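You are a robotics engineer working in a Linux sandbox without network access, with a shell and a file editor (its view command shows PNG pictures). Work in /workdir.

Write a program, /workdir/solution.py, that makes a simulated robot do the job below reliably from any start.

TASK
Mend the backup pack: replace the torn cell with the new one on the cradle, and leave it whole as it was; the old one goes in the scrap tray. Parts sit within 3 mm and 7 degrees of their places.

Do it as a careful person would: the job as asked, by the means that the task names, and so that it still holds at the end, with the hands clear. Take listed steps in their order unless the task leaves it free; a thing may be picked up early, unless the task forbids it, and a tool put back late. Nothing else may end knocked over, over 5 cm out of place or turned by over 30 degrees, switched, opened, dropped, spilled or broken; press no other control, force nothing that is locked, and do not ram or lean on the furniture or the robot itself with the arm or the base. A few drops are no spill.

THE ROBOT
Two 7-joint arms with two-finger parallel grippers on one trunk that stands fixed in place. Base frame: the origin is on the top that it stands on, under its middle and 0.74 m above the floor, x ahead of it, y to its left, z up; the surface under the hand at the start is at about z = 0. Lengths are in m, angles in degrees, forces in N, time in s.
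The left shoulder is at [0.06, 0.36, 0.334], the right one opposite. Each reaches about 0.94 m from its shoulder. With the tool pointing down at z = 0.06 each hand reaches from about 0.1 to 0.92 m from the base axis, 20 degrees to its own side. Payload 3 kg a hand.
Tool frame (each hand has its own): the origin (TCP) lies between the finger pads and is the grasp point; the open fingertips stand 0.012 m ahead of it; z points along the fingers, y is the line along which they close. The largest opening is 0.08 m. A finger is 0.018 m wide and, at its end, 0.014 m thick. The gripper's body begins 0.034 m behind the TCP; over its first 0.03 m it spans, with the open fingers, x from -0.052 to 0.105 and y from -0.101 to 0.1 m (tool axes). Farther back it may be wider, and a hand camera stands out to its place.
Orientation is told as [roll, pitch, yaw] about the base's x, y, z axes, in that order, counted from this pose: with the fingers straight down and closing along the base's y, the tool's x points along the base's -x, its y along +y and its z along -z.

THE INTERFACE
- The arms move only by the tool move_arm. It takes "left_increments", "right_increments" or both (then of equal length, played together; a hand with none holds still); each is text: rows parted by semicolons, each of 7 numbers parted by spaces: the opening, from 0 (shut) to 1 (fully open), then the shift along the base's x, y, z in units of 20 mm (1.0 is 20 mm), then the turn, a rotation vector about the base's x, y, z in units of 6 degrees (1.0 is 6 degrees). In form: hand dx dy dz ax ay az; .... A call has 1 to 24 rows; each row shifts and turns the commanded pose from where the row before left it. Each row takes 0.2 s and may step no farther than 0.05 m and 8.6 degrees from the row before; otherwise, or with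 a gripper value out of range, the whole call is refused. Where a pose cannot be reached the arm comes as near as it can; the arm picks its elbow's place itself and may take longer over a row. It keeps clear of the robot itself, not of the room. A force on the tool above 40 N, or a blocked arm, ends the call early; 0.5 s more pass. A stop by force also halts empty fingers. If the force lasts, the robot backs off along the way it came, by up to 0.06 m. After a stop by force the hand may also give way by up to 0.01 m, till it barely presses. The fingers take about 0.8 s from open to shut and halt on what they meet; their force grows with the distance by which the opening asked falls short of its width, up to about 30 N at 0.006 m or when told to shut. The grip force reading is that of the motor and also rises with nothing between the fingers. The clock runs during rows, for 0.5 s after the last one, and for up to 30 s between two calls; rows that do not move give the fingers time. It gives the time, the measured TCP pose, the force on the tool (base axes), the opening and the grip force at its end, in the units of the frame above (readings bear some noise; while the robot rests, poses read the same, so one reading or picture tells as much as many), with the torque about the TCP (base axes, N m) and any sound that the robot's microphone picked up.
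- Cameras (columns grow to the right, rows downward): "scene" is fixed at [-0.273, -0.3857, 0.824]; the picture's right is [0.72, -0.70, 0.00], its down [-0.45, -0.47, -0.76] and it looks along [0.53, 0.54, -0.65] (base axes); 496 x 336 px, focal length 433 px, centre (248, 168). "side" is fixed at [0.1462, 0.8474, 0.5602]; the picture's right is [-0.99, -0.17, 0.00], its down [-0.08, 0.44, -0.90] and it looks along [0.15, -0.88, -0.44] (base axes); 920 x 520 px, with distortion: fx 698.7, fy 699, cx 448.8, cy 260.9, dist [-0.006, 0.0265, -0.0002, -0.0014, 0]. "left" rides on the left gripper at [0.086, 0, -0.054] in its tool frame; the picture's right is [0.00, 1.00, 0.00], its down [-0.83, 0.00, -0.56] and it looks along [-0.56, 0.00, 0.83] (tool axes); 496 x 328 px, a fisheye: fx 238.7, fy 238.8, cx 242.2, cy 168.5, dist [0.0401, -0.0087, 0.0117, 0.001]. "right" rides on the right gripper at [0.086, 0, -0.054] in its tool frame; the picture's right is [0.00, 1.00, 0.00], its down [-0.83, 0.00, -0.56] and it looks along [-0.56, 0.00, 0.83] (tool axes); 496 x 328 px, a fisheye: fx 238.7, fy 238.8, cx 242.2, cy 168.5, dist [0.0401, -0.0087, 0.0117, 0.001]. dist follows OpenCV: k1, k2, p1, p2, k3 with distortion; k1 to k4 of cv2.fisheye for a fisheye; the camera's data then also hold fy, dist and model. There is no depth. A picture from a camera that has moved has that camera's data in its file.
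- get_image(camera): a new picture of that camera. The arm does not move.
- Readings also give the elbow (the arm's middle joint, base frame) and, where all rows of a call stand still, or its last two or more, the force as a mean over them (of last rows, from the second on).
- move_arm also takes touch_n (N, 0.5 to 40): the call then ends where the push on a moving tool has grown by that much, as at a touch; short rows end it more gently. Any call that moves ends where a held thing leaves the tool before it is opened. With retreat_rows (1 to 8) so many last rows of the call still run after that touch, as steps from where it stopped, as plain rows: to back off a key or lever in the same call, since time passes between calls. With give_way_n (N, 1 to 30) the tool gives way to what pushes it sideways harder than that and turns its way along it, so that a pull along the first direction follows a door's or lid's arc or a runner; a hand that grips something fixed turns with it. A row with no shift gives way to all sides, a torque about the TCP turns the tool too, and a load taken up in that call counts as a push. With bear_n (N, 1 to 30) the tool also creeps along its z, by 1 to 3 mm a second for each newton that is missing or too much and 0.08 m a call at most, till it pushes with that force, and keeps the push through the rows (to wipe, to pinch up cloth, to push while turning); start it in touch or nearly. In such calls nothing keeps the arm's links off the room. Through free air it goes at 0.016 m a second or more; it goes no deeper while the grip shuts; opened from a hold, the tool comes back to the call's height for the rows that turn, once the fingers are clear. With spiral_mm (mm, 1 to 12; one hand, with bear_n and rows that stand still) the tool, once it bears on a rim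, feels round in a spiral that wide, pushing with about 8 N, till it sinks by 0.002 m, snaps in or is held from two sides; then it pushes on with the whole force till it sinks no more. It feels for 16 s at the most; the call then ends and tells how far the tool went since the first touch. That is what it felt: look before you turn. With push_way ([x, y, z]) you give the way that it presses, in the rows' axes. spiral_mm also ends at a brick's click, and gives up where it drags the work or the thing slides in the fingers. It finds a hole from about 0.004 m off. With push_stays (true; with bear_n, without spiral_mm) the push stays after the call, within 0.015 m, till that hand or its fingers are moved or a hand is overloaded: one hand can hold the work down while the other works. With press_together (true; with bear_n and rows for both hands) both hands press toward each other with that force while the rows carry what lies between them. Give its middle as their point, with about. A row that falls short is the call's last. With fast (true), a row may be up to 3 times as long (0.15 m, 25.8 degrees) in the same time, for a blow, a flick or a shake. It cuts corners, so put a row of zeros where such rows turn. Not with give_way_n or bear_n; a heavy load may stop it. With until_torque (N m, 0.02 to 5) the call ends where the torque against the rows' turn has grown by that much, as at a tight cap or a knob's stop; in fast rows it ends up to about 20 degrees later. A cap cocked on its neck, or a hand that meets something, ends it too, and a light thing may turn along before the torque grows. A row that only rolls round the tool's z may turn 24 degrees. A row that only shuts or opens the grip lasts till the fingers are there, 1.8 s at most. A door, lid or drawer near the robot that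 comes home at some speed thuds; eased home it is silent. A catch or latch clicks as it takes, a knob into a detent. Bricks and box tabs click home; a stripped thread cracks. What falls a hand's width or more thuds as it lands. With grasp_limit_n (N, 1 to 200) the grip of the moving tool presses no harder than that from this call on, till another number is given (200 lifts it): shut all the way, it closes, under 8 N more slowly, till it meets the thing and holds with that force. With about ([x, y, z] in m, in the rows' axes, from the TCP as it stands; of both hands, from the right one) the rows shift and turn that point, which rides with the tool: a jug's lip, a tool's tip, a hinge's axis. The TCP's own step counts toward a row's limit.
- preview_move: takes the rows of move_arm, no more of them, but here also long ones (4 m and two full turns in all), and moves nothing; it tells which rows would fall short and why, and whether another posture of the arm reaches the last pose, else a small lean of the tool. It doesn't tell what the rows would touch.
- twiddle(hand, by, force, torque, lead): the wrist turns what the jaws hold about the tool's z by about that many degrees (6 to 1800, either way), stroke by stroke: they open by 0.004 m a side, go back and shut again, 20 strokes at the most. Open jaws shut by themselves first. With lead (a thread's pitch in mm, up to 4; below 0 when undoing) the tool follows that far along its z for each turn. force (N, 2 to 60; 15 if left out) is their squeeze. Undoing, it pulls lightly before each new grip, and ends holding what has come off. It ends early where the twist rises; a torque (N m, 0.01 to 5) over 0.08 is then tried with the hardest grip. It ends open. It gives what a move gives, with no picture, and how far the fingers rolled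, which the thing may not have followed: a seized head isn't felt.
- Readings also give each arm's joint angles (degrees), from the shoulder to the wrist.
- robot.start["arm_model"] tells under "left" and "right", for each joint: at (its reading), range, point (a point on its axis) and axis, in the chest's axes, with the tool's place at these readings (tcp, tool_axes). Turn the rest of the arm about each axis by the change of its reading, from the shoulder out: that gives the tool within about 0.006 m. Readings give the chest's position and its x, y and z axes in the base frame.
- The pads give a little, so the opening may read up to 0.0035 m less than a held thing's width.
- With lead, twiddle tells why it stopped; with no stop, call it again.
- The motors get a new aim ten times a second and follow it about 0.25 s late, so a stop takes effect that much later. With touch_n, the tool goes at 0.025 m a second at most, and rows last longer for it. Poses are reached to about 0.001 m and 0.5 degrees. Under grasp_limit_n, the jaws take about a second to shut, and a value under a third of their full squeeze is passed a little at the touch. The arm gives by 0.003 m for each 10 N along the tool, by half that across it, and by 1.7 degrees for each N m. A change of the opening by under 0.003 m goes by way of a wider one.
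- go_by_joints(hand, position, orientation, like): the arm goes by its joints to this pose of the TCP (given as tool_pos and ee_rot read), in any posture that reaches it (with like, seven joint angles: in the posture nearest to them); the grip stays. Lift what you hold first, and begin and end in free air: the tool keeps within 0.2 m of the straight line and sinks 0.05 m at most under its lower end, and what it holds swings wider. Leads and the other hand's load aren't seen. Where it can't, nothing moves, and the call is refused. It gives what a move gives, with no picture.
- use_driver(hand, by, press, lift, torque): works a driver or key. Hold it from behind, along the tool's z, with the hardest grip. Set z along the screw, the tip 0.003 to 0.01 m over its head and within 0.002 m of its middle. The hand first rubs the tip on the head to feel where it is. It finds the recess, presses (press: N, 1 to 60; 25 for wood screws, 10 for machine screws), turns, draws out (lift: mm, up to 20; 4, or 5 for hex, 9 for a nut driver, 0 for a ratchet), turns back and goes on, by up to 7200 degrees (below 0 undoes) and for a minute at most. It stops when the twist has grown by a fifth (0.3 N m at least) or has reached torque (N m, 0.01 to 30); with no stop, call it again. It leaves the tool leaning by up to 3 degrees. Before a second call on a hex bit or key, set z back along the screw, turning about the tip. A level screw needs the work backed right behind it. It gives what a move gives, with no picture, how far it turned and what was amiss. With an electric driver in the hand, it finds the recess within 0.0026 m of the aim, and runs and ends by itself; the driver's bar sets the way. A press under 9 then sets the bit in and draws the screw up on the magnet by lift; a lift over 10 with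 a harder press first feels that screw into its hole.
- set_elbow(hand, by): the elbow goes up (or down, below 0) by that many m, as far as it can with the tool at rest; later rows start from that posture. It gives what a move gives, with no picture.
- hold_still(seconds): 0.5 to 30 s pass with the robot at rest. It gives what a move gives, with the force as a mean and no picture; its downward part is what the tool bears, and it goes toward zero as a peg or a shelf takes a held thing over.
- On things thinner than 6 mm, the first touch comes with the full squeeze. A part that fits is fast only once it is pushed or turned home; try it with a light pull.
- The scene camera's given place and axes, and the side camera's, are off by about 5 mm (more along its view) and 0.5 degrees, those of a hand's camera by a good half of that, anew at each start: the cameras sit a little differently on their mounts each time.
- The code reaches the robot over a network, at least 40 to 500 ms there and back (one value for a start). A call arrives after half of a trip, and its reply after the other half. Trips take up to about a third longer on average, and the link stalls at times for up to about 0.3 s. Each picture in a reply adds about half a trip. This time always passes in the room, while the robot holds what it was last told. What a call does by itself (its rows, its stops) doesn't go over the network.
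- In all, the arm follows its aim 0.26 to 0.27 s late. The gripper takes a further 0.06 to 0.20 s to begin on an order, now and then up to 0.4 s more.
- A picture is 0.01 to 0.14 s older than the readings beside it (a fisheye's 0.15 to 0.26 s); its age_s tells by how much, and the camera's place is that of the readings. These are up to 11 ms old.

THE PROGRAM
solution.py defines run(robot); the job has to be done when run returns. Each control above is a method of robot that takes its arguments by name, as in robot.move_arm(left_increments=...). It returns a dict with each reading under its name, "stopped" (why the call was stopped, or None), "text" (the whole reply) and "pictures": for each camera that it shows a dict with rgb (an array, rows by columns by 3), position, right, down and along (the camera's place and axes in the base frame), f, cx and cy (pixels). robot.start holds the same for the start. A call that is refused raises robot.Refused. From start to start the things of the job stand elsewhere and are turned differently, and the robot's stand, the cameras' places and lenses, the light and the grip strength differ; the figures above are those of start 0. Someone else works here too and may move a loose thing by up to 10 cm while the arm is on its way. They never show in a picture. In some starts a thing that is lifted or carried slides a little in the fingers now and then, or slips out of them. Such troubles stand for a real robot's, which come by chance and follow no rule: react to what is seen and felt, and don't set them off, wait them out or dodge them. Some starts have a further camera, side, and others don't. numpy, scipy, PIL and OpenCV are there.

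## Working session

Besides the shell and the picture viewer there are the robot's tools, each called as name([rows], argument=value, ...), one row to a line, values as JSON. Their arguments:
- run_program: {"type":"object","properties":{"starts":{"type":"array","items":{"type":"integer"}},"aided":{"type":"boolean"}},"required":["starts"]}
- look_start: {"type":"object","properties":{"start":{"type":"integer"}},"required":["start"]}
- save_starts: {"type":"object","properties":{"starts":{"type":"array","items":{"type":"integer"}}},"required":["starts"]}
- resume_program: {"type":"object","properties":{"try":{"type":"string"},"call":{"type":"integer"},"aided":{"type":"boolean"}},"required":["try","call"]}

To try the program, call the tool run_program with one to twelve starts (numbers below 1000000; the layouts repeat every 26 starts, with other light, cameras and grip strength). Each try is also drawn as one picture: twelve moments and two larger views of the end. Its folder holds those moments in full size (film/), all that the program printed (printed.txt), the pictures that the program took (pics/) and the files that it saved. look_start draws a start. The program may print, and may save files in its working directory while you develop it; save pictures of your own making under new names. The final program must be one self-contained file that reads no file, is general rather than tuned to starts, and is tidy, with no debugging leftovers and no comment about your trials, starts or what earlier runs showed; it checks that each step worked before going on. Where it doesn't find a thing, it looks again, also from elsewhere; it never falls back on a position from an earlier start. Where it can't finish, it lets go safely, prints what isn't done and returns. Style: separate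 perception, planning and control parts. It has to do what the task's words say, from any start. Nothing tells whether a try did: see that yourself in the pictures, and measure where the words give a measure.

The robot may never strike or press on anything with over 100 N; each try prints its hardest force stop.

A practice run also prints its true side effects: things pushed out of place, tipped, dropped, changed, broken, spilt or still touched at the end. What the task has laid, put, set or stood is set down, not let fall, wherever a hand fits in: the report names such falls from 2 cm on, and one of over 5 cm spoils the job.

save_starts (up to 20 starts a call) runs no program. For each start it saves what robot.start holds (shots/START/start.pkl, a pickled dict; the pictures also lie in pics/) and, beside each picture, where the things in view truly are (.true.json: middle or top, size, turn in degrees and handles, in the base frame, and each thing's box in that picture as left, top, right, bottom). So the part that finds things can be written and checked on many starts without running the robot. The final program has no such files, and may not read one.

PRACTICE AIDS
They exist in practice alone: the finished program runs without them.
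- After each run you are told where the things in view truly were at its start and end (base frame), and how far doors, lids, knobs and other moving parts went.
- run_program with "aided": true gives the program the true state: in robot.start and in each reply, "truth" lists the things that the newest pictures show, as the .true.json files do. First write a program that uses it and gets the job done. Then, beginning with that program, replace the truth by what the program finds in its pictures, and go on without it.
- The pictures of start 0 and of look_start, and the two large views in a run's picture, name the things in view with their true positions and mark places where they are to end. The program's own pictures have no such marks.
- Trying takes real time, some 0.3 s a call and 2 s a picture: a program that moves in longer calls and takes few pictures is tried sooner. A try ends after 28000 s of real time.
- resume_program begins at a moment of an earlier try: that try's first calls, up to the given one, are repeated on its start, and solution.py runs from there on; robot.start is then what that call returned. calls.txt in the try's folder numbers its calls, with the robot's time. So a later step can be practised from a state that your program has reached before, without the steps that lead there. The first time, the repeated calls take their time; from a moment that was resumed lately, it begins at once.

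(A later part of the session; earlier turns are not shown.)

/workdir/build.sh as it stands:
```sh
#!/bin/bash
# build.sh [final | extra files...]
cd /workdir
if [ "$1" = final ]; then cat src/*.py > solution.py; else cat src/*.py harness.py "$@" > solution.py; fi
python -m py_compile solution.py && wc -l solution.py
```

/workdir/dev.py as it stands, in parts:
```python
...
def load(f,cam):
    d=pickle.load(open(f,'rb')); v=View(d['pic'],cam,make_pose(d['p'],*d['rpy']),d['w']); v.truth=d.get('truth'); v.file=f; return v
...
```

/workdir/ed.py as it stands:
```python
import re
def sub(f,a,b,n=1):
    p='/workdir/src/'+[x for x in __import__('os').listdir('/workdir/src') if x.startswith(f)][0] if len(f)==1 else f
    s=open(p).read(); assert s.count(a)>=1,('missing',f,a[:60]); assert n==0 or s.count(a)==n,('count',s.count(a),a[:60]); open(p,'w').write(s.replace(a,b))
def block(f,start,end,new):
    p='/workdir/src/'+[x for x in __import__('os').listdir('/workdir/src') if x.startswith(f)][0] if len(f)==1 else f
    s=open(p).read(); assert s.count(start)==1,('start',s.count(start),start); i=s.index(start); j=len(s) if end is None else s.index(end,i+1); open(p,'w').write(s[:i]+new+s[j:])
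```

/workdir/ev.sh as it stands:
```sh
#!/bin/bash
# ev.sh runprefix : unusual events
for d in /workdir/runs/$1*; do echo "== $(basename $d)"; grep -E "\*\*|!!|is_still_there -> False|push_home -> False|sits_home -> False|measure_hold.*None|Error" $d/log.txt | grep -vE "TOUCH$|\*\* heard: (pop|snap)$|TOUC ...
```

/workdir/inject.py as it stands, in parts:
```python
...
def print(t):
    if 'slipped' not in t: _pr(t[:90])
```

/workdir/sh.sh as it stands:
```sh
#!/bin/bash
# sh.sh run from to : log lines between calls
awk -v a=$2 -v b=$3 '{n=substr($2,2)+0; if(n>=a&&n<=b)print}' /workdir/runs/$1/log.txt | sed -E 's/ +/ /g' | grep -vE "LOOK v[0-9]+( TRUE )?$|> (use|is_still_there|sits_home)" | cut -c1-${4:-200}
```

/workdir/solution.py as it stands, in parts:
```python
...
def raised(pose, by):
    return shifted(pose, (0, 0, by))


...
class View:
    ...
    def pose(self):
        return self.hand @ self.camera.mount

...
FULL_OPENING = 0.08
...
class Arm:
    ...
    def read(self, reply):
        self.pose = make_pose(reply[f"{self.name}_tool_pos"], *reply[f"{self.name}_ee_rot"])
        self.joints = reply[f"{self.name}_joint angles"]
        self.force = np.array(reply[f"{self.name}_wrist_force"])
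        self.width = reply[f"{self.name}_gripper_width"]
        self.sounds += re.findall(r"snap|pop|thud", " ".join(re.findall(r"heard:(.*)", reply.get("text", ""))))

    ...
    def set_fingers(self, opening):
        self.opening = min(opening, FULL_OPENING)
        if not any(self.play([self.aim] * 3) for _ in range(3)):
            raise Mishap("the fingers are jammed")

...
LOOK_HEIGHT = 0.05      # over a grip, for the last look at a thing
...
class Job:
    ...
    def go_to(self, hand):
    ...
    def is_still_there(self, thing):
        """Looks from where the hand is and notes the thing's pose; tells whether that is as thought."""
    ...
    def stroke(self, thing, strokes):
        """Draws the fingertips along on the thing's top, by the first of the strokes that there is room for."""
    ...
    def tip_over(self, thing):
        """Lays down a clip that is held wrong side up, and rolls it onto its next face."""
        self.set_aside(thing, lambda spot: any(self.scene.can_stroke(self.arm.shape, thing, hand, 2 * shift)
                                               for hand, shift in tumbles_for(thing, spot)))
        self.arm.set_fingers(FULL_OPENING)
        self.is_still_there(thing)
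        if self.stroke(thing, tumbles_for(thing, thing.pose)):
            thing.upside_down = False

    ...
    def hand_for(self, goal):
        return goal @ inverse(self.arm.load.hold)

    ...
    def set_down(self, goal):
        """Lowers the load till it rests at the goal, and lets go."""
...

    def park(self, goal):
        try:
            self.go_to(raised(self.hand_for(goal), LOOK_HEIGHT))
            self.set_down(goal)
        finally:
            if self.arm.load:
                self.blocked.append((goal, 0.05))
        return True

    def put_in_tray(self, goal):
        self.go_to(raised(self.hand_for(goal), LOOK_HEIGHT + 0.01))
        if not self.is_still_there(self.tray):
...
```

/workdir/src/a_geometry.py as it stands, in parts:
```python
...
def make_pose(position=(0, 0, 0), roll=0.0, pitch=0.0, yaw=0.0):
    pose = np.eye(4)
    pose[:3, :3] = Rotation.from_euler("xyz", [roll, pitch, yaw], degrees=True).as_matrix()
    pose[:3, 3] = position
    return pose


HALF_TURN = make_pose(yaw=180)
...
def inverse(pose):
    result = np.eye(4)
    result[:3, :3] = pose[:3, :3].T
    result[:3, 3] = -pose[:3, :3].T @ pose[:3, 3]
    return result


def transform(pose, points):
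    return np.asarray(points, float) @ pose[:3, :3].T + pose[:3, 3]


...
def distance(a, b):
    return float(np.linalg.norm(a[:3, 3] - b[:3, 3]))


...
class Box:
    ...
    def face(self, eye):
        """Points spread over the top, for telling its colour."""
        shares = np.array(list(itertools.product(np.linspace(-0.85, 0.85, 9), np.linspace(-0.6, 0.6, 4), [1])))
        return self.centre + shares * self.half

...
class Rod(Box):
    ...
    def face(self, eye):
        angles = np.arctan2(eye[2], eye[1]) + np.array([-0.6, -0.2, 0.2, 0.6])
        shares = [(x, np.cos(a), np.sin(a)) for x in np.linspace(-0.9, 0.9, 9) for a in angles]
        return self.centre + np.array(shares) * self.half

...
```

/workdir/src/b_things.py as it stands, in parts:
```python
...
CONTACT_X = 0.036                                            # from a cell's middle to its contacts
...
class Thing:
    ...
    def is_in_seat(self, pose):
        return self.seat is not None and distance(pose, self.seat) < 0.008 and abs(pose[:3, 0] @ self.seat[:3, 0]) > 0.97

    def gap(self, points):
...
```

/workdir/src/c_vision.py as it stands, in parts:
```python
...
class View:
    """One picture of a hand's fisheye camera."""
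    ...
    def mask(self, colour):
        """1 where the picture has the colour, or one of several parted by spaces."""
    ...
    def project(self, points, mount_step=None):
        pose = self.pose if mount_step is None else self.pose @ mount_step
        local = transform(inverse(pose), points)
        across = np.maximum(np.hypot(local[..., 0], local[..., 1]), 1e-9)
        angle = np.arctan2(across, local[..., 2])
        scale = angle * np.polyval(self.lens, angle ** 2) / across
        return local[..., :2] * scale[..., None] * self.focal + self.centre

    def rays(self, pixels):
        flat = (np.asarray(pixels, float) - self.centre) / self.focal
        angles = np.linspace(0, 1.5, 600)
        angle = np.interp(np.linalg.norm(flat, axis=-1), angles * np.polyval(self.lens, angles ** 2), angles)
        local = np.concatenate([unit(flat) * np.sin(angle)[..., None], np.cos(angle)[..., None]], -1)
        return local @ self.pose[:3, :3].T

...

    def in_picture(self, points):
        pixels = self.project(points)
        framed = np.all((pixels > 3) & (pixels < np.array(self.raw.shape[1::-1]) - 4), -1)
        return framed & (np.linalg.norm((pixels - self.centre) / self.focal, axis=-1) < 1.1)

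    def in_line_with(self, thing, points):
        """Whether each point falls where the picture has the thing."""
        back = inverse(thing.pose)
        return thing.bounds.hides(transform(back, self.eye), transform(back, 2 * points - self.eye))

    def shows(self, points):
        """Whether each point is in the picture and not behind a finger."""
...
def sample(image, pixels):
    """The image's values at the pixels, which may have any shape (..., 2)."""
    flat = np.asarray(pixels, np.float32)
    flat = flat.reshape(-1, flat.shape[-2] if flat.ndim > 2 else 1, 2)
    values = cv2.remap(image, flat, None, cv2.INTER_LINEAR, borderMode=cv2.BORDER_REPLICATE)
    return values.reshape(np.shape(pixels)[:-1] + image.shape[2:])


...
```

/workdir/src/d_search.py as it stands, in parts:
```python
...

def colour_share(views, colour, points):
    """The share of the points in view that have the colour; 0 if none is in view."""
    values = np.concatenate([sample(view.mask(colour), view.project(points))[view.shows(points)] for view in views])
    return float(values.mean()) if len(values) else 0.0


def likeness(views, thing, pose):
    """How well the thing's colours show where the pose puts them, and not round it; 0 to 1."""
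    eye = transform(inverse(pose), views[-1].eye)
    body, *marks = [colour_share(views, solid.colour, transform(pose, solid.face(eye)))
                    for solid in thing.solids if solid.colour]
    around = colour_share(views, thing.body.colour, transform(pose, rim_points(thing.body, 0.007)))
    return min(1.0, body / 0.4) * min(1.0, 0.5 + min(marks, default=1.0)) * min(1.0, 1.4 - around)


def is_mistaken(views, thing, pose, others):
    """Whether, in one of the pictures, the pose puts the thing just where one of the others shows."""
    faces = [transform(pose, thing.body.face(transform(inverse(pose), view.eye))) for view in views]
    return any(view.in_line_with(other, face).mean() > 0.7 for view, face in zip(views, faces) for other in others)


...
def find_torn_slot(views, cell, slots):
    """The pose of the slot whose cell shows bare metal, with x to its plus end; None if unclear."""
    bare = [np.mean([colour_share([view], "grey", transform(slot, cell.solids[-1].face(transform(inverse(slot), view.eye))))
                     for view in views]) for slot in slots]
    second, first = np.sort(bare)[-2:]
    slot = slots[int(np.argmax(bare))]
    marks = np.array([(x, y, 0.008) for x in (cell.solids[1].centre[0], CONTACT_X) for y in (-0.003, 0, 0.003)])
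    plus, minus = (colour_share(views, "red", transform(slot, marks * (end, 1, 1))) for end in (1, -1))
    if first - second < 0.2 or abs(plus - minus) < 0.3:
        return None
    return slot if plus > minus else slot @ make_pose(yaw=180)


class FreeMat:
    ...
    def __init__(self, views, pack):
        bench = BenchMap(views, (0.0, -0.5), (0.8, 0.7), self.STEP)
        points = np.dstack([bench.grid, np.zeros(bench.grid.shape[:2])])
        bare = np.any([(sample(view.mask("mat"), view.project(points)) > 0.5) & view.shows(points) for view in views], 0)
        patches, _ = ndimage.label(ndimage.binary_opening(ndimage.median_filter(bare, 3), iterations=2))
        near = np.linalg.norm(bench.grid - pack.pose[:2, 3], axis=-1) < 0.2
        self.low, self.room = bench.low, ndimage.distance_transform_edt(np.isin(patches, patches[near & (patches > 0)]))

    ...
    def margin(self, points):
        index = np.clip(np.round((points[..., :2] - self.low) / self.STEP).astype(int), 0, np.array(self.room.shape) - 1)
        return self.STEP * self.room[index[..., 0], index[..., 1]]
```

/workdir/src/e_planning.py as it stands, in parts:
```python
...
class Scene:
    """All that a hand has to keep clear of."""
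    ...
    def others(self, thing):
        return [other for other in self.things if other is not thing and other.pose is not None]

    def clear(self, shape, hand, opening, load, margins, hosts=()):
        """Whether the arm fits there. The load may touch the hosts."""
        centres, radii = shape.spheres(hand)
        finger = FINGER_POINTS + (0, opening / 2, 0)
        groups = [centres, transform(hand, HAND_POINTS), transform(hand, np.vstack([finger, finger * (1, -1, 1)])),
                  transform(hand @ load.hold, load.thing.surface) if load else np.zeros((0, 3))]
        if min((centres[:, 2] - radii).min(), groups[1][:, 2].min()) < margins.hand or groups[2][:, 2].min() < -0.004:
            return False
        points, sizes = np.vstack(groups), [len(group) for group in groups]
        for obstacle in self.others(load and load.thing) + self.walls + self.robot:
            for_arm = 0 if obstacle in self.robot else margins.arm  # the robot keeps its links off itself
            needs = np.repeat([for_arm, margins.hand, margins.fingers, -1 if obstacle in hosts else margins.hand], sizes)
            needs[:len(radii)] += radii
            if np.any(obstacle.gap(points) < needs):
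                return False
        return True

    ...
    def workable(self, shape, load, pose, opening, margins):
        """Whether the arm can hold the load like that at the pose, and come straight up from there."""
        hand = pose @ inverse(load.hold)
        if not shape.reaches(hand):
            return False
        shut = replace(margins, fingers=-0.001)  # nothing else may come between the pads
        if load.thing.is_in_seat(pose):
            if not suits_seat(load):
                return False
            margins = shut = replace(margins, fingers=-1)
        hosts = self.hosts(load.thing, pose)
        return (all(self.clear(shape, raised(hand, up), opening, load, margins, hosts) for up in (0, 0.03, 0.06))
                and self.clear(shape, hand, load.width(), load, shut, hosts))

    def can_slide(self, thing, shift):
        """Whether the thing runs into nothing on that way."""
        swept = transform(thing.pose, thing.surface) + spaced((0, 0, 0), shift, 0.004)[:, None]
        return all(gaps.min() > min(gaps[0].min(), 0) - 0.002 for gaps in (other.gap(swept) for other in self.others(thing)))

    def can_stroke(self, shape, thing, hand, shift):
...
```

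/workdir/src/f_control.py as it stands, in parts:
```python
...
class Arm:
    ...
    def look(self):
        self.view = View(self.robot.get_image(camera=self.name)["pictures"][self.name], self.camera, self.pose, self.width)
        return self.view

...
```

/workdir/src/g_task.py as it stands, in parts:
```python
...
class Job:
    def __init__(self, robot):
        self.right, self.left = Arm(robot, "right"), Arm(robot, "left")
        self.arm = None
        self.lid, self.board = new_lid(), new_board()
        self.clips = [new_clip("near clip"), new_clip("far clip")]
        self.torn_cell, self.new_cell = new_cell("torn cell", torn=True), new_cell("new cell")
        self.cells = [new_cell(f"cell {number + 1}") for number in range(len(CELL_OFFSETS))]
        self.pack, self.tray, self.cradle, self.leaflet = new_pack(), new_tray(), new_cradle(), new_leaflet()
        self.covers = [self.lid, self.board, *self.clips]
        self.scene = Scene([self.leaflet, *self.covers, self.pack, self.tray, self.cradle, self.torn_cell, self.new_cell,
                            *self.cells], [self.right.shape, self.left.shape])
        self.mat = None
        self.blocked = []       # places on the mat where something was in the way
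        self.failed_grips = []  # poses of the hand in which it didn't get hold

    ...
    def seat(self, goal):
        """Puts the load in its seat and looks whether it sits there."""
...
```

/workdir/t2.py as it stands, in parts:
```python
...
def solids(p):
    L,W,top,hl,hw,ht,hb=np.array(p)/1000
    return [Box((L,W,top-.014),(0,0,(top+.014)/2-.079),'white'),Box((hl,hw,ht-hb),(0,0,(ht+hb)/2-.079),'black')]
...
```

```bash
cd /workdir && ./sh.sh 026_start200 236 285 150 | grep -vE "= search\(" | grep -vE " \. [rl] n1 " | head -70; cat t15.py
```

```text
 333.2 #237 = choose_grip() -> (hold[0.0 0.0 -10.3|-0.0 -22.0 180.0],0.032)
 338.1 #239 . r n20 p[108.5, 123.1, 420.6] r[0.0, -21.3, 154.8] F[0.6, -0.8, 0.4] w79.6 s-6 
 340.9 #240 . r n11 p[108.4, 122.5, 76.2] r[0.0, -21.3, 154.7] F[-0.2, 0.2, 0.1] w79.6 s-40 
 340.9 #241 fit (v37) new cell n=2 [104.0 126.0 15.7|-0.0 -0.8 -25.0] share 0.78 like 1.00
 340.9 #241 = is_still_there -> True
 342.6 #242 . r n3 p[108.3, 122.5, 76.3] r[0.0, -21.3, 154.7] F[-0.1, 0.0, 0.2] w32.4 s-40 
 343.8 #243 . r n3 p[107.4, 124.3, 47.0] r[0.0, -21.3, 155.2] F[0.4, -0.6, 0.3] w32.4 s-43 
 345.7 #244 . r n7 T p[106.8, 125.1, 25.3] r[0.0, -21.3, 155.2] F[-0.6, -0.2, -0.3] w32.4 s-46 
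 347.3 #245 . r n3 p[106.8, 125.1, 25.2] r[0.0, -21.3, 155.2] F[0.8, 0.7, -0.3] w17.0 s-46 
 349.1 #246 . r n6 p[106.5, 125.0, 41.5] r[0.0, -21.3, 155.2] F[0.0, 0.1, 0.4] w17.0 s-44 
 350.3 #247 . r n3 p[107.2, 125.4, 71.7] r[0.0, -21.3, 155.2] F[0.0, -0.1, -0.2] w17.0 s-40 
 350.3 #248 fit (v38) new cell n=50 None share 0.29 like 0.50
 350.3 #248 = measure_hold(v38, new cell, [-0.8 0.0 -9.9|0.0 -22.1 180.0]) -> None cpu 1.2
 350.3 #248 > set_aside(new cell, .)
 350.3 #249 > park([505.0 -240.0 9.1|0.0 0.0 -0.4])
 359.2 #251 . r n24 p[405.7, -180.6, 71.7] r[-0.1, -22.1, 179.2] F[-0.6, -0.3, -1.2] w17.0 s-17 
 361.1 #252 . r n6 p[506.8, -240.8, 72.9] r[-0.1, -22.1, 179.4] F[0.9, -0.5, 0.0] w17.0 s-15 
 362.1 #253 . r n2 p[506.8, -240.2, 68.9] r[0.0, -22.1, 179.7] F[-0.7, 0.1, -0.8] w17.0 s-14 
 362.1 #253 > set_down([505.0 -240.0 9.1|0.0 0.0 -0.4])
 362.1 #254 fit (v39) new cell n=50 None share 0.21 like 0.50
 362.1 #254 = measure_hold(v39, new cell, [-0.8 0.0 -9.9|0.0 -22.1 180.0]) -> None cpu 1.3
 364.6 #255 . r n3 p[507.6, -240.6, 53.4] r[-0.1, -22.1, 179.7] F[-0.3, 0.1, -0.4] w17.0 s-16 
 366.8 #256 . r n8 T p[508.3, -239.9, 26.4] r[0.0, -22.1, 179.2] F[-0.2, -0.3, -0.3] w17.0 s-18 
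 369.4 #257 . r n18 T p[507.6, -240.2, 17.5] r[-0.1, -22.0, 179.2] F[-0.9, 0.2, 0.5] w17.1 s-18 ** stopped in row 10 (right hand): TOUCH
 370.8 #258 . r n3 p[507.6, -240.2, 17.5] r[0.0, -22.0, 179.2] F[0.6, -0.1, -0.1] w30.8 s-18 
 372.4 #259 . r n5 p[508.0, -240.6, 33.9] r[-0.1, -22.0, 179.2] F[-0.7, -0.3, 0.0] w30.8 s-17 
 373.6 #260 . r n3 p[508.0, -242.0, 67.7] r[0.0, -22.0, 179.2] F[0.0, 0.1, 0.3] w30.8 s-14 
 373.6 #260 = park -> True
 373.6 #260 > find_again(new cell)
 376.4 #262 . r n10 p[468.3, -193.5, 129.8] r[-0.1, 27.9, 179.9] F[-0.2, 0.3, 0.4] w79.5 s49 
 383.8 #265 . r n24 p[348.7, -180.4, 131.1] r[0.2, 27.9, 31.3] F[-0.2, 0.2, -0.3] w79.5 s-40 
 386.4 #266 . r n10 p[492.0, -241.3, 130.5] r[0.0, 28.1, 0.2] F[1.0, 0.5, 0.0] w79.5 s-40 
 387.4 #267 . r n2 p[492.7, -241.7, 130.4] r[0.0, 28.1, 0.2] F[-0.3, -0.2, 0.2] w79.5 s-40 
 393.1 #270 . r n24 p[484.1, -247.4, 130.9] r[0.2, 27.9, 135.2] F[-0.1, 0.2, -0.1] w79.5 s-22 
 394.9 #272 . r n2 p[484.3, -248.0, 130.8] r[0.0, 27.9, 135.0] F[0.3, -0.2, 0.3] w79.5 s-23 
 394.9 #273 fit (v40,v41,v42) new cell n=32 [505.5 -243.1 8.0|-0.0 0.6 -1.1] share 0.80 like 1.00
 394.9 #273 = search_anyhow((v40,v41,v42), new cell, [504.6 -240.1 9.1|0.0 0.0 -0.8], (scrap tray,torn cell,cell 1,cell 3,cell 4)) -> [505.5 -243.1 8.
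 394.9 #273 > pick_up(new cell, .)
 394.9 #274 = choose_grip() -> (hold[0.0 0.0 -8.0|0.0 0.0 0.0],0.032)
 402.5 #276 . r n23 p[504.1, -244.1, 131.2] r[-0.2, 0.0, -1.4] F[0.5, 0.1, 0.2] w79.5 s-44 
 408.2 #278 . r n3 p[504.8, -243.7, 67.4] r[0.2, 0.0, -1.4] F[0.1, -0.2, 0.3] w79.5 s18 
 410.0 #280 fit (v43) new cell n=2 [504.5 -242.9 9.1|0.0 0.0 -1.2] share 0.78 like 1.00
 410.0 #280 = is_still_there -> True
 411.7 #281 . r n3 p[505.7, -243.4, 66.9] r[0.1, 0.0, -1.2] F[0.4, 0.4, 0.2] w31.8 s-2 
 412.9 #282 . r n3 p[503.4, -242.5, 38.2] r[0.1, 0.0, -1.2] F[0.4, 0.0, -0.2] w31.8 s-3 
 415.7 #284 . r n7 T p[504.5, -243.2, 17.0] r[0.1, 0.0, -1.2] F[0.9, -0.1, -0.2] w31.8 s-3 
 417.1 #285 . r n3 p[504.5, -243.2, 17.0] r[0.1, 0.0, -1.2] F[0.3, -0.3, -0.7] w17.2 s-3 
from dev import *
run=sys.argv[1]; ns=list(map(int,sys.argv[2:]))
ims=[]
for n in ns:
    v=rv(run,n); im=cv2.resize(np.clip((v.raw[:,:,::-1]/255)**.75*255,0,255).astype(np.uint8),None,fx=1.5,fy=1.5,interpolation=cv2.INTER_CUBIC); ims.append(np.ascontiguousarray(im[::-1,::-1]))
    print(n,[(t['name'],t.get('centre'),t.get('tilt')) for t in v.d['truth'] or [] if 'clip' in t['name']])
sheet(ims,2)
```

```bash
cd /workdir && cp -r src src_v4 && python - <<'E'
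from ed import *
sub('g',"""    def park(self, goal):
        try:
            self.go_to(raised(self.hand_for(goal), LOOK_HEIGHT))
            self.set_down(goal)
        finally:
            if self.arm.load:
                self.blocked.append((goal, 0.05))
        return True
""","""    def park(self, goal):
        \"\"\"Lays the load on the mat and looks whether it lies flat there.\"\"\"
        thing = self.arm.load.thing
        try:
            self.go_to(raised(self.hand_for(goal), LOOK_HEIGHT))
            self.set_down(goal)
        finally:
            if self.arm.load:
                self.blocked.append((goal, 0.05))
        return self.is_still_there(thing) or thing.pose[2, 3] < thing.rest_z + 0.003
""")
sub('g',"""        self.arm.set_fingers(FULL_OPENING)
        self.is_still_there(thing)
        if self.stroke(""","""        if self.stroke(""")
E
./build.sh final; awk 'length>120{print FILENAME": "FNR": "length}' src/*.py
python - <<'E'
import ast,re,collections
s=open('/workdir/solution.py').read(); t=ast.parse(s)
names=collections.Counter(re.findall(r'[A-Za-z_]\w*',s))
for n in ast.walk(t):
    if isinstance(n,(ast.FunctionDef,ast.ClassDef)) and names[n.name]<2: print('unused',n.name)
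    if isinstance(n,ast.FunctionDef):
        used={x.id for x in ast.walk(n) if isinstance(x,ast.Name) and isinstance(x.ctx,ast.Load)}
        for a in n.args.args:
            if a.arg not in used and a.arg!='self': print('unused arg',n.name,a.arg)
        for x in ast.walk(n):
            if isinstance(x,ast.Name) and isinstance(x.ctx,ast.Store) and x.id not in used and x.id!='_': print('unused var',n.name,x.id)
for n in t.body:
    if isinstance(n,ast.Assign):
        for x in ast.walk(n.targets[0]):
            if isinstance(x,ast.Name) and names[x.id]<2: print('unused const',x.id)
E
```

```text
1740 solution.py
src/b_things.py: 40: 121
src/d_search.py: 178: 124
src/d_search.py: 196: 121
src/d_search.py: 207: 121
src/e_planning.py: 136: 121
src/e_planning.py: 166: 125
src/f_control.py: 126: 123
src/g_task.py: 32: 121
src/g_task.py: 427: 124
unused arg face eye
unused arg hides eye
unused arg hides margin
unused arg outline eye
unused __post_init__
unused on_level
```

```bash
cd /workdir && python - <<'E'
from ed import *
import re
s=open('src/c_vision.py').read()
a=s.index("    def rays(self, pixels):"); b=s.index("    def in_picture(self")
open('on_level_dev.txt','w').write(s[a:b])
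open('src/c_vision.py','w').write(s[:a]+s[b:])
sub('c',"""    flat = np.asarray(pixels, np.float32)
    flat = flat.reshape(-1, flat.shape[-2] if flat.ndim > 2 else 1, 2)
    values = cv2.remap(image, flat, None,""","""    table = np.asarray(pixels, np.float32)
    table = table.reshape(-1, table.shape[-2] if table.ndim > 2 else 1, 2)
    values = cv2.remap(image, table, None,""")
sub('b',"""        return self.seat is not None and distance(pose, self.seat) < 0.008 and abs(pose[:3, 0] @ self.seat[:3, 0]) > 0.97
""","""        seat = self.seat
        return seat is not None and distance(pose, seat) < 0.008 and abs(pose[:3, 0] @ seat[:3, 0]) > 0.97
""")
sub('d',"""    bare = [np.mean([colour_share([view], "grey", transform(slot, cell.solids[-1].face(transform(inverse(slot), view.eye))))
                     for view in views]) for slot in slots]
""","""    _, ring, tear = cell.solids
    bare = [np.mean([colour_share([view], "grey", face_of(tear, slot, view)) for view in views]) for slot in slots]
""")
sub('d',"cell.solids[1].centre[0], CONTACT_X","ring.centre[0], CONTACT_X")
sub('d',"slot @ make_pose(yaw=180)","slot @ HALF_TURN")
sub('d',"""def colour_share(views""",'''def face_of(solid, pose, view):
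    """Points on the face that a solid at that pose turns to the camera."""
    return transform(pose, solid.face(transform(inverse(pose), view.eye)))


def colour_share(views''')
sub('d',"""    eye = transform(inverse(pose), views[-1].eye)
    body, *marks = [colour_share(views, solid.colour, transform(pose, solid.face(eye)))
""","""    body, *marks = [colour_share(views, solid.colour, face_of(solid, pose, views[-1]))
""")
sub('d',"""    faces = [transform(pose, thing.body.face(transform(inverse(pose), view.eye))) for view in views]
    return any(view.in_line_with(other, face).mean() > 0.7 for view, face in zip(views, faces) for other in others)
""","""    return any(view.in_line_with(other, face_of(thing.body, pose, view)).mean() > 0.7
               for view in views for other in others)
""")
sub('d',"""        bare = np.any([(sample(view.mask("mat"), view.project(points)) > 0.5) & view.shows(points) for view in views], 0)
""","""        bare = np.any([(sample(view.mask("mat"), view.project(points)) > 0.5) & view.shows(points)
                       for view in views], 0)
""")
sub('d',"""        index = np.clip(np.round((points[..., :2] - self.low) / self.STEP).astype(int), 0, np.array(self.room.shape) - 1)
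""","""        index = np.round((points[..., :2] - self.low) / self.STEP).astype(int)
        index = np.clip(index, 0, np.array(self.room.shape) - 1)
""")
sub('e',"""            needs = np.repeat([for_arm, margins.hand, margins.fingers, -1 if obstacle in hosts else margins.hand], sizes)
""","""            for_load = -np.inf if obstacle in hosts else margins.hand
            needs = np.repeat([for_arm, margins.hand, margins.fingers, for_load], sizes)
""")
sub('e',"replace(margins, fingers=-1)","replace(margins, fingers=-np.inf)")
sub('e',"""        return all(gaps.min() > min(gaps[0].min(), 0) - 0.002 for gaps in (other.gap(swept) for other in self.others(thing)))
""","""        passed = (other.gap(swept) for other in self.others(thing))
        return all(gaps.min() > min(gaps[0].min(), 0) - 0.002 for gaps in passed)
""")
sub('f',"""        self.view = View(self.robot.get_image(camera=self.name)["pictures"][self.name], self.camera, self.pose, self.width)
""","""        picture = self.robot.get_image(camera=self.name)["pictures"][self.name]
        self.view = View(picture, self.camera, self.pose, self.width)
""")
sub('g',"""        self.scene = Scene([self.leaflet, *self.covers, self.pack, self.tray, self.cradle, self.torn_cell, self.new_cell,
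                            *self.cells], [self.right.shape, self.left.shape])
""","""        self.scene = Scene([self.leaflet, *self.covers, self.pack, self.tray, self.cradle, self.torn_cell,
                            self.new_cell, *self.cells], [self.right.shape, self.left.shape])
""")
E
grep -n "on_level\|\.rays" dev.py t11.py t15.py | head; awk 'length>120{print FILENAME": "FNR": "length}' src/*.py; ./build.sh
```

```text
src/g_task.py: 427: 124
1816 solution.py
```

run_program(starts=[212,213,214,215,216,217,218,219,220,221,222,223], aided=false)

```text
start 212: the program ran to its end; ended at 648 s after 396 calls; force stops 0; side effects: none; picture: runs/027_start212/film.png
truly, at the start (base frame, m): cell middle [0.166, 0.173, 0.017], turned -87.0 degrees; pack lid middle [0.298, -0.03, 0.049], turned -90.0 degrees; scrap top [0.253, -0.25, 0.004], turned -90.0 degrees; pack leaflet middle [0.542, -0.021, 0.133], turned -90.0 degrees; scrap tray middle [0.253, -0.25, 0.013], turned -90.0 degrees; thumb nut middle [0.433, -0.49, 0.007], turned -90.0 degrees; module cell middle [0.253, -0.488, 0.037], turned 51.0 degrees; lower holder middle [0.358, -0.525, 0.043], turned -90.0 degrees
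truly, at the end (base frame, m): cell middle [0.298, 0.018, 0.017], turned -90.0 degrees; cell middle [0.299, -0.014, 0.017], turned -90.0 degrees; cell middle [0.298, -0.046, 0.017], turned -90.0 degrees; cell middle [0.299, -0.078, 0.017], turned -90.0 degrees; cell clip middle [0.32, -0.03, 0.032], turned -90.0 degrees; protection board middle [0.298, -0.03, 0.05], turned -90.0 degrees; pack lid middle [0.298, -0.03, 0.049], turned -90.0 degrees; torn cell middle [0.253, -0.25, 0.013], turned -90.0 degrees; scrap top [0.253, -0.25, 0.004], turned -90.0 degrees; pack leaflet middle [0.542, -0.021, 0.133], turned -90.0 degrees; scrap tray middle [0.253, -0.25, 0.013], turned -90.0 degrees; cradle middle [0.166, 0.174, 0.008], turned -87.0 degrees
The new cell is in, the pack is closed and the torn cell lies in the scrap tray.

start 213: the program ran to its end; ended at 661 s after 497 calls; force stops 0; side effects: none; picture: runs/027_start213/film.png
truly, at the start (base frame, m): cell middle [0.138, 0.226, 0.017], turned -58.0 degrees; pack lid middle [0.298, 0.02, 0.049], turned -90.0 degrees; scrap top [0.253, -0.2, 0.004], turned -90.0 degrees; pack leaflet middle [0.523, -0.044, 0.133], turned -106.0 degrees; thumb nut middle [0.433, -0.44, 0.007], turned -90.0 degrees; scrap tray middle [0.253, -0.2, 0.013], turned -90.0 degrees
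truly, at the end (base frame, m): cell middle [0.298, 0.068, 0.017], turned -90.0 degrees; cell middle [0.298, 0.036, 0.017], turned -90.0 degrees; cell middle [0.298, 0.003, 0.017], turned -90.0 degrees; cell middle [0.298, -0.028, 0.017], turned -90.0 degrees; cell clip middle [0.32, 0.02, 0.032], turned -90.0 degrees; protection board middle [0.298, 0.02, 0.05], turned -90.0 degrees; pack lid middle [0.298, 0.02, 0.049], turned -90.0 degrees; torn cell middle [0.256, -0.2, 0.013], turned -90.0 degrees; scrap top [0.253, -0.2, 0.004], turned -90.0 degrees; pack leaflet middle [0.523, -0.044, 0.133], turned -106.0 degrees; scrap tray middle [0.253, -0.2, 0.013], turned -90.0 degrees; cradle middle [0.138, 0.226, 0.008], turned -58.0 degrees
The new cell is in, the pack is closed and the torn cell lies in the scrap tray.

start 214: the program ran to its end; ended at 834 s after 487 calls; force stops 0; side effects: none; picture: runs/027_start214/film.png
truly, at the start (base frame, m): cell middle [0.105, 0.186, 0.017], turned -69.0 degrees; pack lid middle [0.298, 0.02, 0.049], turned -90.0 degrees; scrap top [0.253, -0.2, 0.004], turned -90.0 degrees; pack leaflet middle [0.509, -0.033, 0.133], turned -89.0 degrees; thumb nut middle [0.433, -0.44, 0.007], turned -90.0 degrees; thumb nut middle [0.433, -0.505, 0.007], turned -90.0 degrees; lower holder middle [0.358, -0.475, 0.043], turned -90.0 degrees; scrap tray middle [0.253, -0.2, 0.013], turned -90.0 degrees
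truly, at the end (base frame, m): cell middle [0.298, 0.068, 0.017], turned -90.0 degrees; cell middle [0.299, 0.036, 0.017], turned -90.0 degrees; cell middle [0.297, 0.003, 0.017], turned -90.0 degrees; cell middle [0.298, -0.027, 0.017], turned -90.0 degrees; cell clip middle [0.32, 0.02, 0.032], turned -90.0 degrees; protection board middle [0.298, 0.02, 0.05], turned -90.0 degrees; pack lid middle [0.298, 0.02, 0.049], turned -90.0 degrees; torn cell middle [0.251, -0.202, 0.013], turned -90.0 degrees; scrap top [0.253, -0.2, 0.004], turned -90.0 degrees; pack leaflet middle [0.509, -0.033, 0.133], turned -89.0 degrees; scrap tray middle [0.253, -0.2, 0.013], turned -90.0 degrees; cradle middle [0.105, 0.187, 0.008], turned -70.0 degrees
The new cell is in, the pack is closed and the torn cell lies in the scrap tray.

start 215: the program ran to its end; ended at 510 s after 373 calls; force stops 0; side effects: none; picture: runs/027_start215/film.png
truly, at the start (base frame, m): cell middle [0.17, 0.187, 0.017], turned -67.0 degrees; pack lid middle [0.348, 0.07, 0.049], turned -90.0 degrees; scrap top [0.303, -0.15, 0.004], turned -90.0 degrees; pack leaflet middle [0.568, 0.107, 0.133], turned -99.0 degrees; thumb nut middle [0.483, -0.39, 0.007], turned -90.0 degrees; scrap tray middle [0.303, -0.15, 0.013], turned -90.0 degrees; suction cup middle [0.288, 0.633, 0.018], turned -90.0 degrees
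truly, at the end (base frame, m): cell middle [0.348, 0.054, 0.017], turned -90.0 degrees; pack lid middle [0.348, 0.07, 0.049], turned -90.0 degrees; torn cell middle [0.316, -0.151, 0.013], turned -134.0 degrees; scrap top [0.303, -0.15, 0.004], turned -90.0 degrees; pack leaflet middle [0.568, 0.107, 0.133], turned -99.0 degrees; cradle middle [0.17, 0.187, 0.008], turned -68.0 degrees; scrap tray middle [0.303, -0.15, 0.013], turned -90.0 degrees
The new cell is in, the pack is closed and the torn cell lies in the scrap tray.

start 216: the program ran to its end; ended at 537 s after 379 calls; force stops 0; side effects: none; picture: runs/027_start216/film.png
truly, at the start (base frame, m): cell middle [0.197, 0.249, 0.017], turned -106.0 degrees; pack lid middle [0.348, 0.02, 0.049], turned -90.0 degrees; scrap top [0.303, -0.2, 0.004], turned -90.0 degrees; pack leaflet middle [0.521, -0.007, 0.133], turned -89.0 degrees; scrap tray middle [0.303, -0.2, 0.013], turned -90.0 degrees; thumb nut middle [0.483, -0.44, 0.007], turned -90.0 degrees; module cell middle [0.303, -0.438, 0.037], turned 51.0 degrees
truly, at the end (base frame, m): cell middle [0.348, 0.004, 0.017], turned -90.0 degrees; pack lid middle [0.348, 0.02, 0.049], turned -90.0 degrees; torn cell middle [0.318, -0.2, 0.013], turned -90.0 degrees; scrap top [0.303, -0.2, 0.004], turned -90.0 degrees; pack leaflet middle [0.521, -0.007, 0.133], turned -89.0 degrees; scrap tray middle [0.303, -0.2, 0.013], turned -90.0 degrees; cradle middle [0.197, 0.25, 0.008], turned -106.0 degrees
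The new cell is in, the pack is closed and the torn cell lies in the scrap tray.

start 217: the program ran to its end; ended at 574 s after 431 calls; force stops 0; side effects: none; picture: runs/027_start217/film.png
truly, at the start (base frame, m): cell middle [0.164, 0.233, 0.017], turned -67.0 degrees; pack lid middle [0.298, 0.07, 0.049], turned -90.0 degrees; scrap top [0.253, -0.15, 0.004], turned -90.0 degrees; pack leaflet middle [0.538, -0.051, 0.133], turned -102.0 degrees
truly, at the end (base frame, m): cell middle [0.297, 0.054, 0.017], turned -90.0 degrees; pack lid middle [0.298, 0.07, 0.049], turned -90.0 degrees; torn cell middle [0.268, -0.137, 0.013], turned -75.0 degrees; scrap top [0.252, -0.151, 0.004], turned -90.0 degrees; pack leaflet middle [0.538, -0.051, 0.133], turned -102.0 degrees; cradle middle [0.164, 0.234, 0.008], turned -67.0 degrees; scrap tray middle [0.252, -0.151, 0.013], turned -90.0 degrees
The new cell is in, the pack is closed and the torn cell lies in the scrap tray.

start 218: the program ran to its end; ended at 586 s after 431 calls; force stops 0; side effects: none; picture: runs/027_start218/film.png
truly, at the start (base frame, m): cell middle [0.311, 0.22, 0.017], turned -110.0 degrees; pack lid middle [0.348, -0.03, 0.049], turned -90.0 degrees; scrap top [0.303, -0.25, 0.004], turned -90.0 degrees; pack leaflet middle [0.547, -0.041, 0.133], turned -92.0 degrees; thumb nut middle [0.483, -0.49, 0.007], turned -90.0 degrees; scrap tray middle [0.303, -0.25, 0.013], turned -90.0 degrees; thumb nut middle [0.483, -0.555, 0.007], turned -90.0 degrees; lower holder middle [0.408, -0.525, 0.043], turned -90.0 degrees; module cell middle [0.303, -0.488, 0.037], turned 51.0 degrees; cradle middle [0.311, 0.221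, 0.008], turned -110.0 degrees; module cell middle [0.303, -0.526, 0.037], turned -43.0 degrees; module cell middle [0.263, -0.488, 0.037], turned -90.0 degrees
truly, at the end (base frame, m): cell middle [0.348, 0.018, 0.017], turned -90.0 degrees; cell middle [0.349, -0.014, 0.017], turned -90.0 degrees; cell middle [0.348, -0.046, 0.017], turned -90.0 degrees; cell middle [0.349, -0.078, 0.017], turned -90.0 degrees; cell clip middle [0.326, -0.03, 0.032], turned -90.0 degrees; pack lid middle [0.348, -0.03, 0.049], turned -90.0 degrees; torn cell middle [0.301, -0.248, 0.013], turned -90.0 degrees; scrap top [0.303, -0.25, 0.004], turned -90.0 degrees; pack leaflet middle [0.547, -0.041, 0.133], turned -92.0 degrees; scrap tray middle [0.303, -0.25, 0.013], turned -90.0 degrees; cradle middle [0.311, 0.22, 0.008], turned -111.0 degrees
Trying again: the lid slipped out of the fingers.
The new cell is in, the pack is closed and the torn cell lies in the scrap tray.

start 219: the program ran to its end; ended at 654 s after 411 calls; force stops 0; side effects: none; picture: runs/027_start219/film.png
truly, at the start (base frame, m): cell middle [0.135, 0.129, 0.017], turned -88.0 degrees; pack lid middle [0.248, 0.02, 0.049], turned -90.0 degrees; scrap top [0.203, -0.2, 0.004], turned -90.0 degrees; pack leaflet middle [0.468, 0.106, 0.133], turned -99.0 degrees; thumb nut middle [0.383, -0.44, 0.007], turned -90.0 degrees; thumb nut middle [0.383, -0.505, 0.007], turned -90.0 degrees
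truly, at the end (base frame, m): cell middle [0.248, 0.068, 0.017], turned -90.0 degrees; cell middle [0.249, 0.036, 0.017], turned -90.0 degrees; cell middle [0.249, -0.028, 0.017], turned -90.0 degrees; cell clip middle [0.226, 0.02, 0.032], turned -90.0 degrees; cell clip middle [0.27, 0.02, 0.032], turned -90.0 degrees; protection board middle [0.248, 0.02, 0.05], turned -90.0 degrees; pack lid middle [0.248, 0.02, 0.049], turned -90.0 degrees; torn cell middle [0.202, -0.201, 0.013], turned -90.0 degrees; scrap top [0.203, -0.2, 0.004], turned -90.0 degrees; pack leaflet middle [0.468, 0.106, 0.133], turned -99.0 degrees; cradle middle [0.135, 0.129, 0.008], turned -88.0 degrees; scrap tray middle [0.203, -0.2, 0.013], turned -90.0 degrees
The new cell is in, the pack is closed and the torn cell lies in the scrap tray.

start 220: the program ran to its end; ended at 576 s after 385 calls; force stops 0; side effects: none; picture: runs/027_start220/film.png
truly, at the start (base frame, m): cell middle [0.32, 0.207, 0.017], turned -80.0 degrees; pack lid middle [0.348, -0.03, 0.049], turned -90.0 degrees; scrap top [0.303, -0.25, 0.004], turned -90.0 degrees; pack leaflet middle [0.623, -0.092, 0.133], turned -92.0 degrees; cradle middle [0.32, 0.208, 0.008], turned -80.0 degrees; thumb nut middle [0.483, -0.49, 0.007], turned -90.0 degrees; scrap tray middle [0.303, -0.25, 0.013], turned -90.0 degrees; thumb nut middle [0.483, -0.555, 0.007], turned -90.0 degrees; lower holder middle [0.408, -0.525, 0.043], turned -90.0 degrees
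truly, at the end (base frame, m): cell middle [0.348, 0.018, 0.017], turned -90.0 degrees; cell middle [0.349, -0.014, 0.017], turned -90.0 degrees; cell middle [0.348, -0.047, 0.017], turned -90.0 degrees; cell middle [0.349, -0.078, 0.017], turned -90.0 degrees; cell clip middle [0.326, -0.03, 0.032], turned -90.0 degrees; cell clip middle [0.37, -0.03, 0.032], turned -90.0 degrees; protection board middle [0.348, -0.03, 0.05], turned -90.0 degrees; pack lid middle [0.348, -0.03, 0.049], turned -90.0 degrees; torn cell middle [0.302, -0.25, 0.013], turned -90.0 degrees; scrap top [0.303, -0.25, 0.004], turned -90.0 degrees; pack leaflet middle [0.623, -0.092, 0.133], turned -92.0 degrees; scrap tray middle [0.303, -0.25, 0.013], turned -90.0 degrees; cradle middle [0.32, 0.207, 0.008], turned -80.0 degrees
The new cell is in, the pack is closed and the torn cell lies in the scrap tray.

start 221: the program ran to its end; ended at 559 s after 411 calls; force stops 0; side effects: none; picture: runs/027_start221/film.png
truly, at the start (base frame, m): cell middle [0.216, 0.172, 0.017], turned -82.0 degrees; pack lid middle [0.348, -0.03, 0.049], turned -90.0 degrees; scrap top [0.303, -0.25, 0.004], turned -90.0 degrees; pack leaflet middle [0.615, 0.073, 0.133], turned -91.0 degrees; thumb nut middle [0.483, -0.49, 0.007], turned -90.0 degrees; thumb nut middle [0.483, -0.555, 0.007], turned -90.0 degrees; lower holder middle [0.408, -0.525, 0.043], turned -90.0 degrees
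truly, at the end (base frame, m): cell middle [0.348, 0.018, 0.017], turned -90.0 degrees; cell middle [0.347, -0.014, 0.017], turned -90.0 degrees; cell middle [0.347, -0.046, 0.017], turned -90.0 degrees; cell middle [0.349, -0.078, 0.017], turned -90.0 degrees; cell clip middle [0.326, -0.03, 0.032], turned -90.0 degrees; protection board middle [0.348, -0.03, 0.05], turned -90.0 degrees; pack lid middle [0.348, -0.03, 0.049], turned -90.0 degrees; torn cell middle [0.299, -0.25, 0.013], turned -90.0 degrees; scrap top [0.303, -0.25, 0.004], turned -90.0 degrees; pack leaflet middle [0.615, 0.073, 0.133], turned -91.0 degrees; scrap tray middle [0.303, -0.25, 0.013], turned -90.0 degrees; cradle middle [0.216, 0.172, 0.008], turned -83.0 degrees
The new cell is in, the pack is closed and the torn cell lies in the scrap tray.

start 222: the program ran to its end; ended at 593 s after 400 calls; force stops 1, the hardest at 40 N; side effects: none; picture: runs/027_start222/film.png
truly, at the start (base frame, m): cell middle [0.279, 0.281, 0.017], turned -106.0 degrees; pack lid middle [0.298, 0.02, 0.049], turned -90.0 degrees; scrap top [0.253, -0.2, 0.004], turned -90.0 degrees; pack leaflet middle [0.512, -0.047, 0.133], turned -77.0 degrees; cradle middle [0.28, 0.282, 0.008], turned -106.0 degrees; thumb nut middle [0.433, -0.44, 0.007], turned -90.0 degrees
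truly, at the end (base frame, m): cell middle [0.298, 0.068, 0.017], turned -90.0 degrees; cell middle [0.299, 0.036, 0.017], turned -90.0 degrees; cell middle [0.298, 0.004, 0.017], turned -90.0 degrees; cell middle [0.298, -0.029, 0.017], turned -90.0 degrees; cell clip middle [0.32, 0.02, 0.032], turned -90.0 degrees; protection board middle [0.298, 0.02, 0.05], turned -90.0 degrees; pack lid middle [0.298, 0.02, 0.049], turned -90.0 degrees; torn cell middle [0.252, -0.2, 0.013], turned -89.0 degrees; scrap top [0.253, -0.2, 0.004], turned -90.0 degrees; pack leaflet middle [0.512, -0.047, 0.133], turned -77.0 degrees; scrap tray middle [0.253, -0.2, 0.013], turned -90.0 degrees; cradle middle [0.28, 0.282, 0.008], turned -106.0 degrees
The new cell is in, the pack is closed and the torn cell lies in the scrap tray.

start 223: the program ran to its end; ended at 565 s after 403 calls; force stops 0; side effects: none; picture: runs/027_start223/film.png
truly, at the start (base frame, m): cell middle [0.376, 0.222, 0.017], turned -63.0 degrees; pack lid middle [0.348, -0.03, 0.049], turned -90.0 degrees; scrap top [0.303, -0.25, 0.004], turned -90.0 degrees; pack leaflet middle [0.536, -0.141, 0.133], turned -89.0 degrees; scrap tray middle [0.303, -0.25, 0.013], turned -90.0 degrees; thumb nut middle [0.483, -0.49, 0.007], turned -90.0 degrees; module cell middle [0.303, -0.488, 0.037], turned 51.0 degrees; lower holder middle [0.408, -0.525, 0.043], turned -90.0 degrees; module cell middle [0.263, -0.488, 0.037], turned -90.0 degrees; thumb nut middle [0.483, -0.555, 0.007], turned -90.0 degrees; module cell middle [0.303, -0.526, 0.037], turned -43.0 degrees; cradle middle [0.376, 0.223, 0.008], turned -63.0 degrees; module cell middle [0.263, -0.526, 0.037],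 turned 4.0 degrees; module cell middle [0.303, -0.564, 0.037], turned 145.0 degrees
truly, at the end (base frame, m): cell middle [0.348, 0.018, 0.017], turned -90.0 degrees; cell middle [0.349, -0.013, 0.017], turned -90.0 degrees; cell middle [0.347, -0.046, 0.017], turned -90.0 degrees; cell middle [0.349, -0.077, 0.017], turned -90.0 degrees; cell clip middle [0.326, -0.03, 0.032], turned -90.0 degrees; protection board middle [0.348, -0.03, 0.05], turned -90.0 degrees; pack lid middle [0.348, -0.03, 0.049], turned -90.0 degrees; torn cell middle [0.305, -0.248, 0.013], turned -90.0 degrees; scrap top [0.303, -0.25, 0.004], turned -90.0 degrees; pack leaflet middle [0.536, -0.141, 0.133], turned -89.0 degrees; scrap tray middle [0.303, -0.25, 0.013], turned -90.0 degrees; cradle middle [0.376, 0.223, 0.008], turned -63.0 degrees
The new cell is in, the pack is closed and the torn cell lies in the scrap tray.
```

```bash
cd /workdir && ./ev.sh 027 10 170
```

```text
== 027_start212
== 027_start213
 524.7 #396 = is_still_there -> False
== 027_start214
 484.4 #268 = is_still_there -> False
== 027_start215
== 027_start216
== 027_start217
 341.1 #247 = is_still_there -> False
== 027_start218
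 123.8 #86 !! Mishap in set_down: the lid slipped out of the fingers
== 027_start219
== 027_start220
== 027_start221
== 027_start222
 584.6 #395 . r n5 p[298.0, 20.7, 76.6] F[-1.0, 1.5, 0.1] w27.7 s1 ** stopped in row 3 (right hand): the force on the tool passed its limit at 40 N (the readings are from
== 027_start223
```

```bash
cd /workdir && ./sh.sh 027_start222 380 400 330 | grep -vE "= search\("; ./sh.sh 027_start218 80 100 150 | grep -vE "= search\(| n1 | n2 "
```

```text
 568.4 #380 . r n1 p[299.0, 19.2, 90.4] r[0.3, -0.2, 89.9] F[-0.3, 0.4, -1.4] w13.7 s0 
 569.3 #381 . r n1 p[297.8, 19.8, 91.1] r[0.3, -0.2, 89.9] F[0.3, 0.0, -1.7] w13.7 s-0 
 570.1 #382 . r n1 p[297.6, 19.8, 91.1] r[-0.1, -0.1, 89.9] F[-0.4, -0.1, -1.2] w13.7 s1 
 571.0 #383 . r n1 p[298.5, 19.9, 91.8] r[-0.1, 0.4, 89.9] F[-0.2, 0.0, -2.5] w13.7 s1 
 571.9 #384 . r n1 p[298.0, 20.9, 91.3] r[0.3, -0.2, 89.9] F[-0.1, 1.2, -1.8] w13.7 s0 
 572.8 #385 . r n1 p[297.6, 19.9, 90.6] r[0.3, -0.2, 89.9] F[-0.1, 0.1, -1.9] w13.7 s0 
 574.9 #386 . r n7 T p[298.2, 19.7, 80.0] r[0.0, 0.0, 90.0] F[-0.6, 0.0, -1.0] w13.7 s1 
 575.8 #387 . r n1 p[298.3, 19.9, 79.9] r[0.0, -0.1, 90.0] F[-0.2, -0.9, 2.7] w13.7 s0 
 576.7 #388 . r n1 p[298.4, 20.1, 79.8] r[0.0, 0.0, 90.0] F[0.0, -1.1, 5.1] w13.7 s0 
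 577.6 #389 . r n1 p[298.4, 20.5, 80.0] r[0.0, 0.0, 90.0] F[-1.7, -1.9, 8.5] w13.7 s1 
 578.5 #390 . r n1 p[298.4, 20.6, 79.9] r[0.0, -0.1, 90.0] F[-2.1, -0.3, 12.8] w13.7 s1 
 579.4 #391 . r n1 p[298.4, 20.6, 79.9] r[0.0, -0.1, 90.0] F[-2.2, -2.2, 15.5] w13.7 s1 
 580.3 #392 . r n1 p[298.4, 20.6, 79.8] r[0.0, 0.0, 90.0] F[-3.3, -3.4, 17.6] w13.7 s1 
 581.2 #393 . r n1 p[298.1, 20.1, 78.7] r[0.0, 0.0, 90.0] F[-4.3, -6.8, 22.0] w13.8 s1 ** heard: snap
 581.2 #393 = push_home -> True
 583.5 #394 . r n3 p[298.1, 20.1, 78.7] r[-0.1, 0.0, 90.0] F[0.0, 0.2, 0.1] w27.7 s1 
 584.6 #395 . r n5 p[298.0, 20.7, 76.6] r[0.0, 0.0, 90.0] F[-1.0, 1.5, 0.1] w27.7 s1 ** stopped in row 3 (right hand): the force on the tool passed its limit at 40 N (the readings are from after the stop); the commanded pose is now the measured one
 586.1 #396 . r n4 p[298.1, 20.5, 87.1] r[-0.1, 0.0, 90.0] F[-0.3, -0.5, 0.5] w27.7 s1 
 587.4 #397 . r n3 p[297.6, 21.6, 121.0] r[-0.1, 0.0, 90.0] F[-0.1, -0.1, 0.0] w27.7 s1 
 589.3 #398 . r n3 p[297.5, 21.7, 120.9] r[-0.1, 0.0, 90.0] F[0.6, 0.1, -0.6] w79.9 s1 
 589.3 #399 fit (v65) lid n=1 [297.9 20.2 79.0|0.0 -0.1 89.6] share 0.98 like 1.00
 589.3 #399 = sits_home -> True
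 589.3 #399 = seat -> True
 589.3 #399 > stand_clear()
 592.6 #400 . r n12 p[298.4, 21.2, 328.7] r[-0.1, 0.0, 90.0] F[0.0, -0.2, 0.2] w79.9 s-1 
 592.6 #400 END cpu 62
 116.9 #81 . r n9 p[190.0, -19.3, 145.8] r[0.1, 0.2, 89.9] F[0.0, 0.6, -1.9] w13.7 s-3 
 118.1 #82 . r n3 p[190.6, -18.4, 115.3] r[0.1, 0.2, 89.9] F[-0.6, -0.2, -1.8] w13.7 s-1 
 119.2 #83 > set_down([190.0 -20.0 65.0|0.0 0.0 89.8])
 119.2 #84 fit (v15) lid n=50 [189.9 -20.2 114.5|0.0 -0.0 89.9] share 0.90 like 1.00
 119.2 #84 = measure_hold(v15, lid, [-1.0 0.2 -0.4|-0.0 -0.3 0.0]) -> [-1.0 0.1 -0.3|-0.1 -0.2 -0.0] cpu 1.5
 123.8 #86 . r n8 T p[190.7, -18.3, 82.1] r[0.1, 0.2, 89.9] F[0.5, 1.2, -0.1] w0.0 s3 ** stopped in row 6 (right hand): TOUCH
 123.8 #86 !! Mishap in set_down: the lid slipped out of the fingers
 125.4 #87 . r n5 p[190.0, -18.0, 129.5] r[0.1, 0.2, 89.9] F[-0.2, -0.4, 0.3] w0.0 s-3 
 125.4 #87 > find_again(lid)
 129.8 #89 . r n18 p[257.3, 24.1, 187.8] r[0.0, 28.1, 0.0] F[-0.1, 0.0, 0.0] w79.9 s-18 
 131.7 #92 . r n5 p[181.8, -21.7, 188.1] r[0.0, 28.0, 0.1] F[-0.3, 1.6, 0.6] w79.9 s-23 
 134.6 #96 . r n5 p[257.3, -67.3, 187.2] r[0.0, 28.1, 0.0] F[0.8, -0.2, -0.5] w79.9 s-18 
 135.6 #98 fit (v16,v17,v18) lid n=16 [188.2 -19.5 64.9|-0.0 0.0 90.3] share 0.98 like 1.00
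 135.6 #98 = search_anyhow((v16,v17,v18), lid, [190.6 -19.3 65.0|0.0 0.0 89.9], (leaflet,cradle)) -> [188.2 -19.5 64.9|-0.0 0.0 90.3] cpu 1.4
 135.6 #98 > pick_up(lid, .)
 135.6 #99 = choose_grip() -> (hold[0.0 0.0 0.0|0.0 0.0 0.0],0.028)
```

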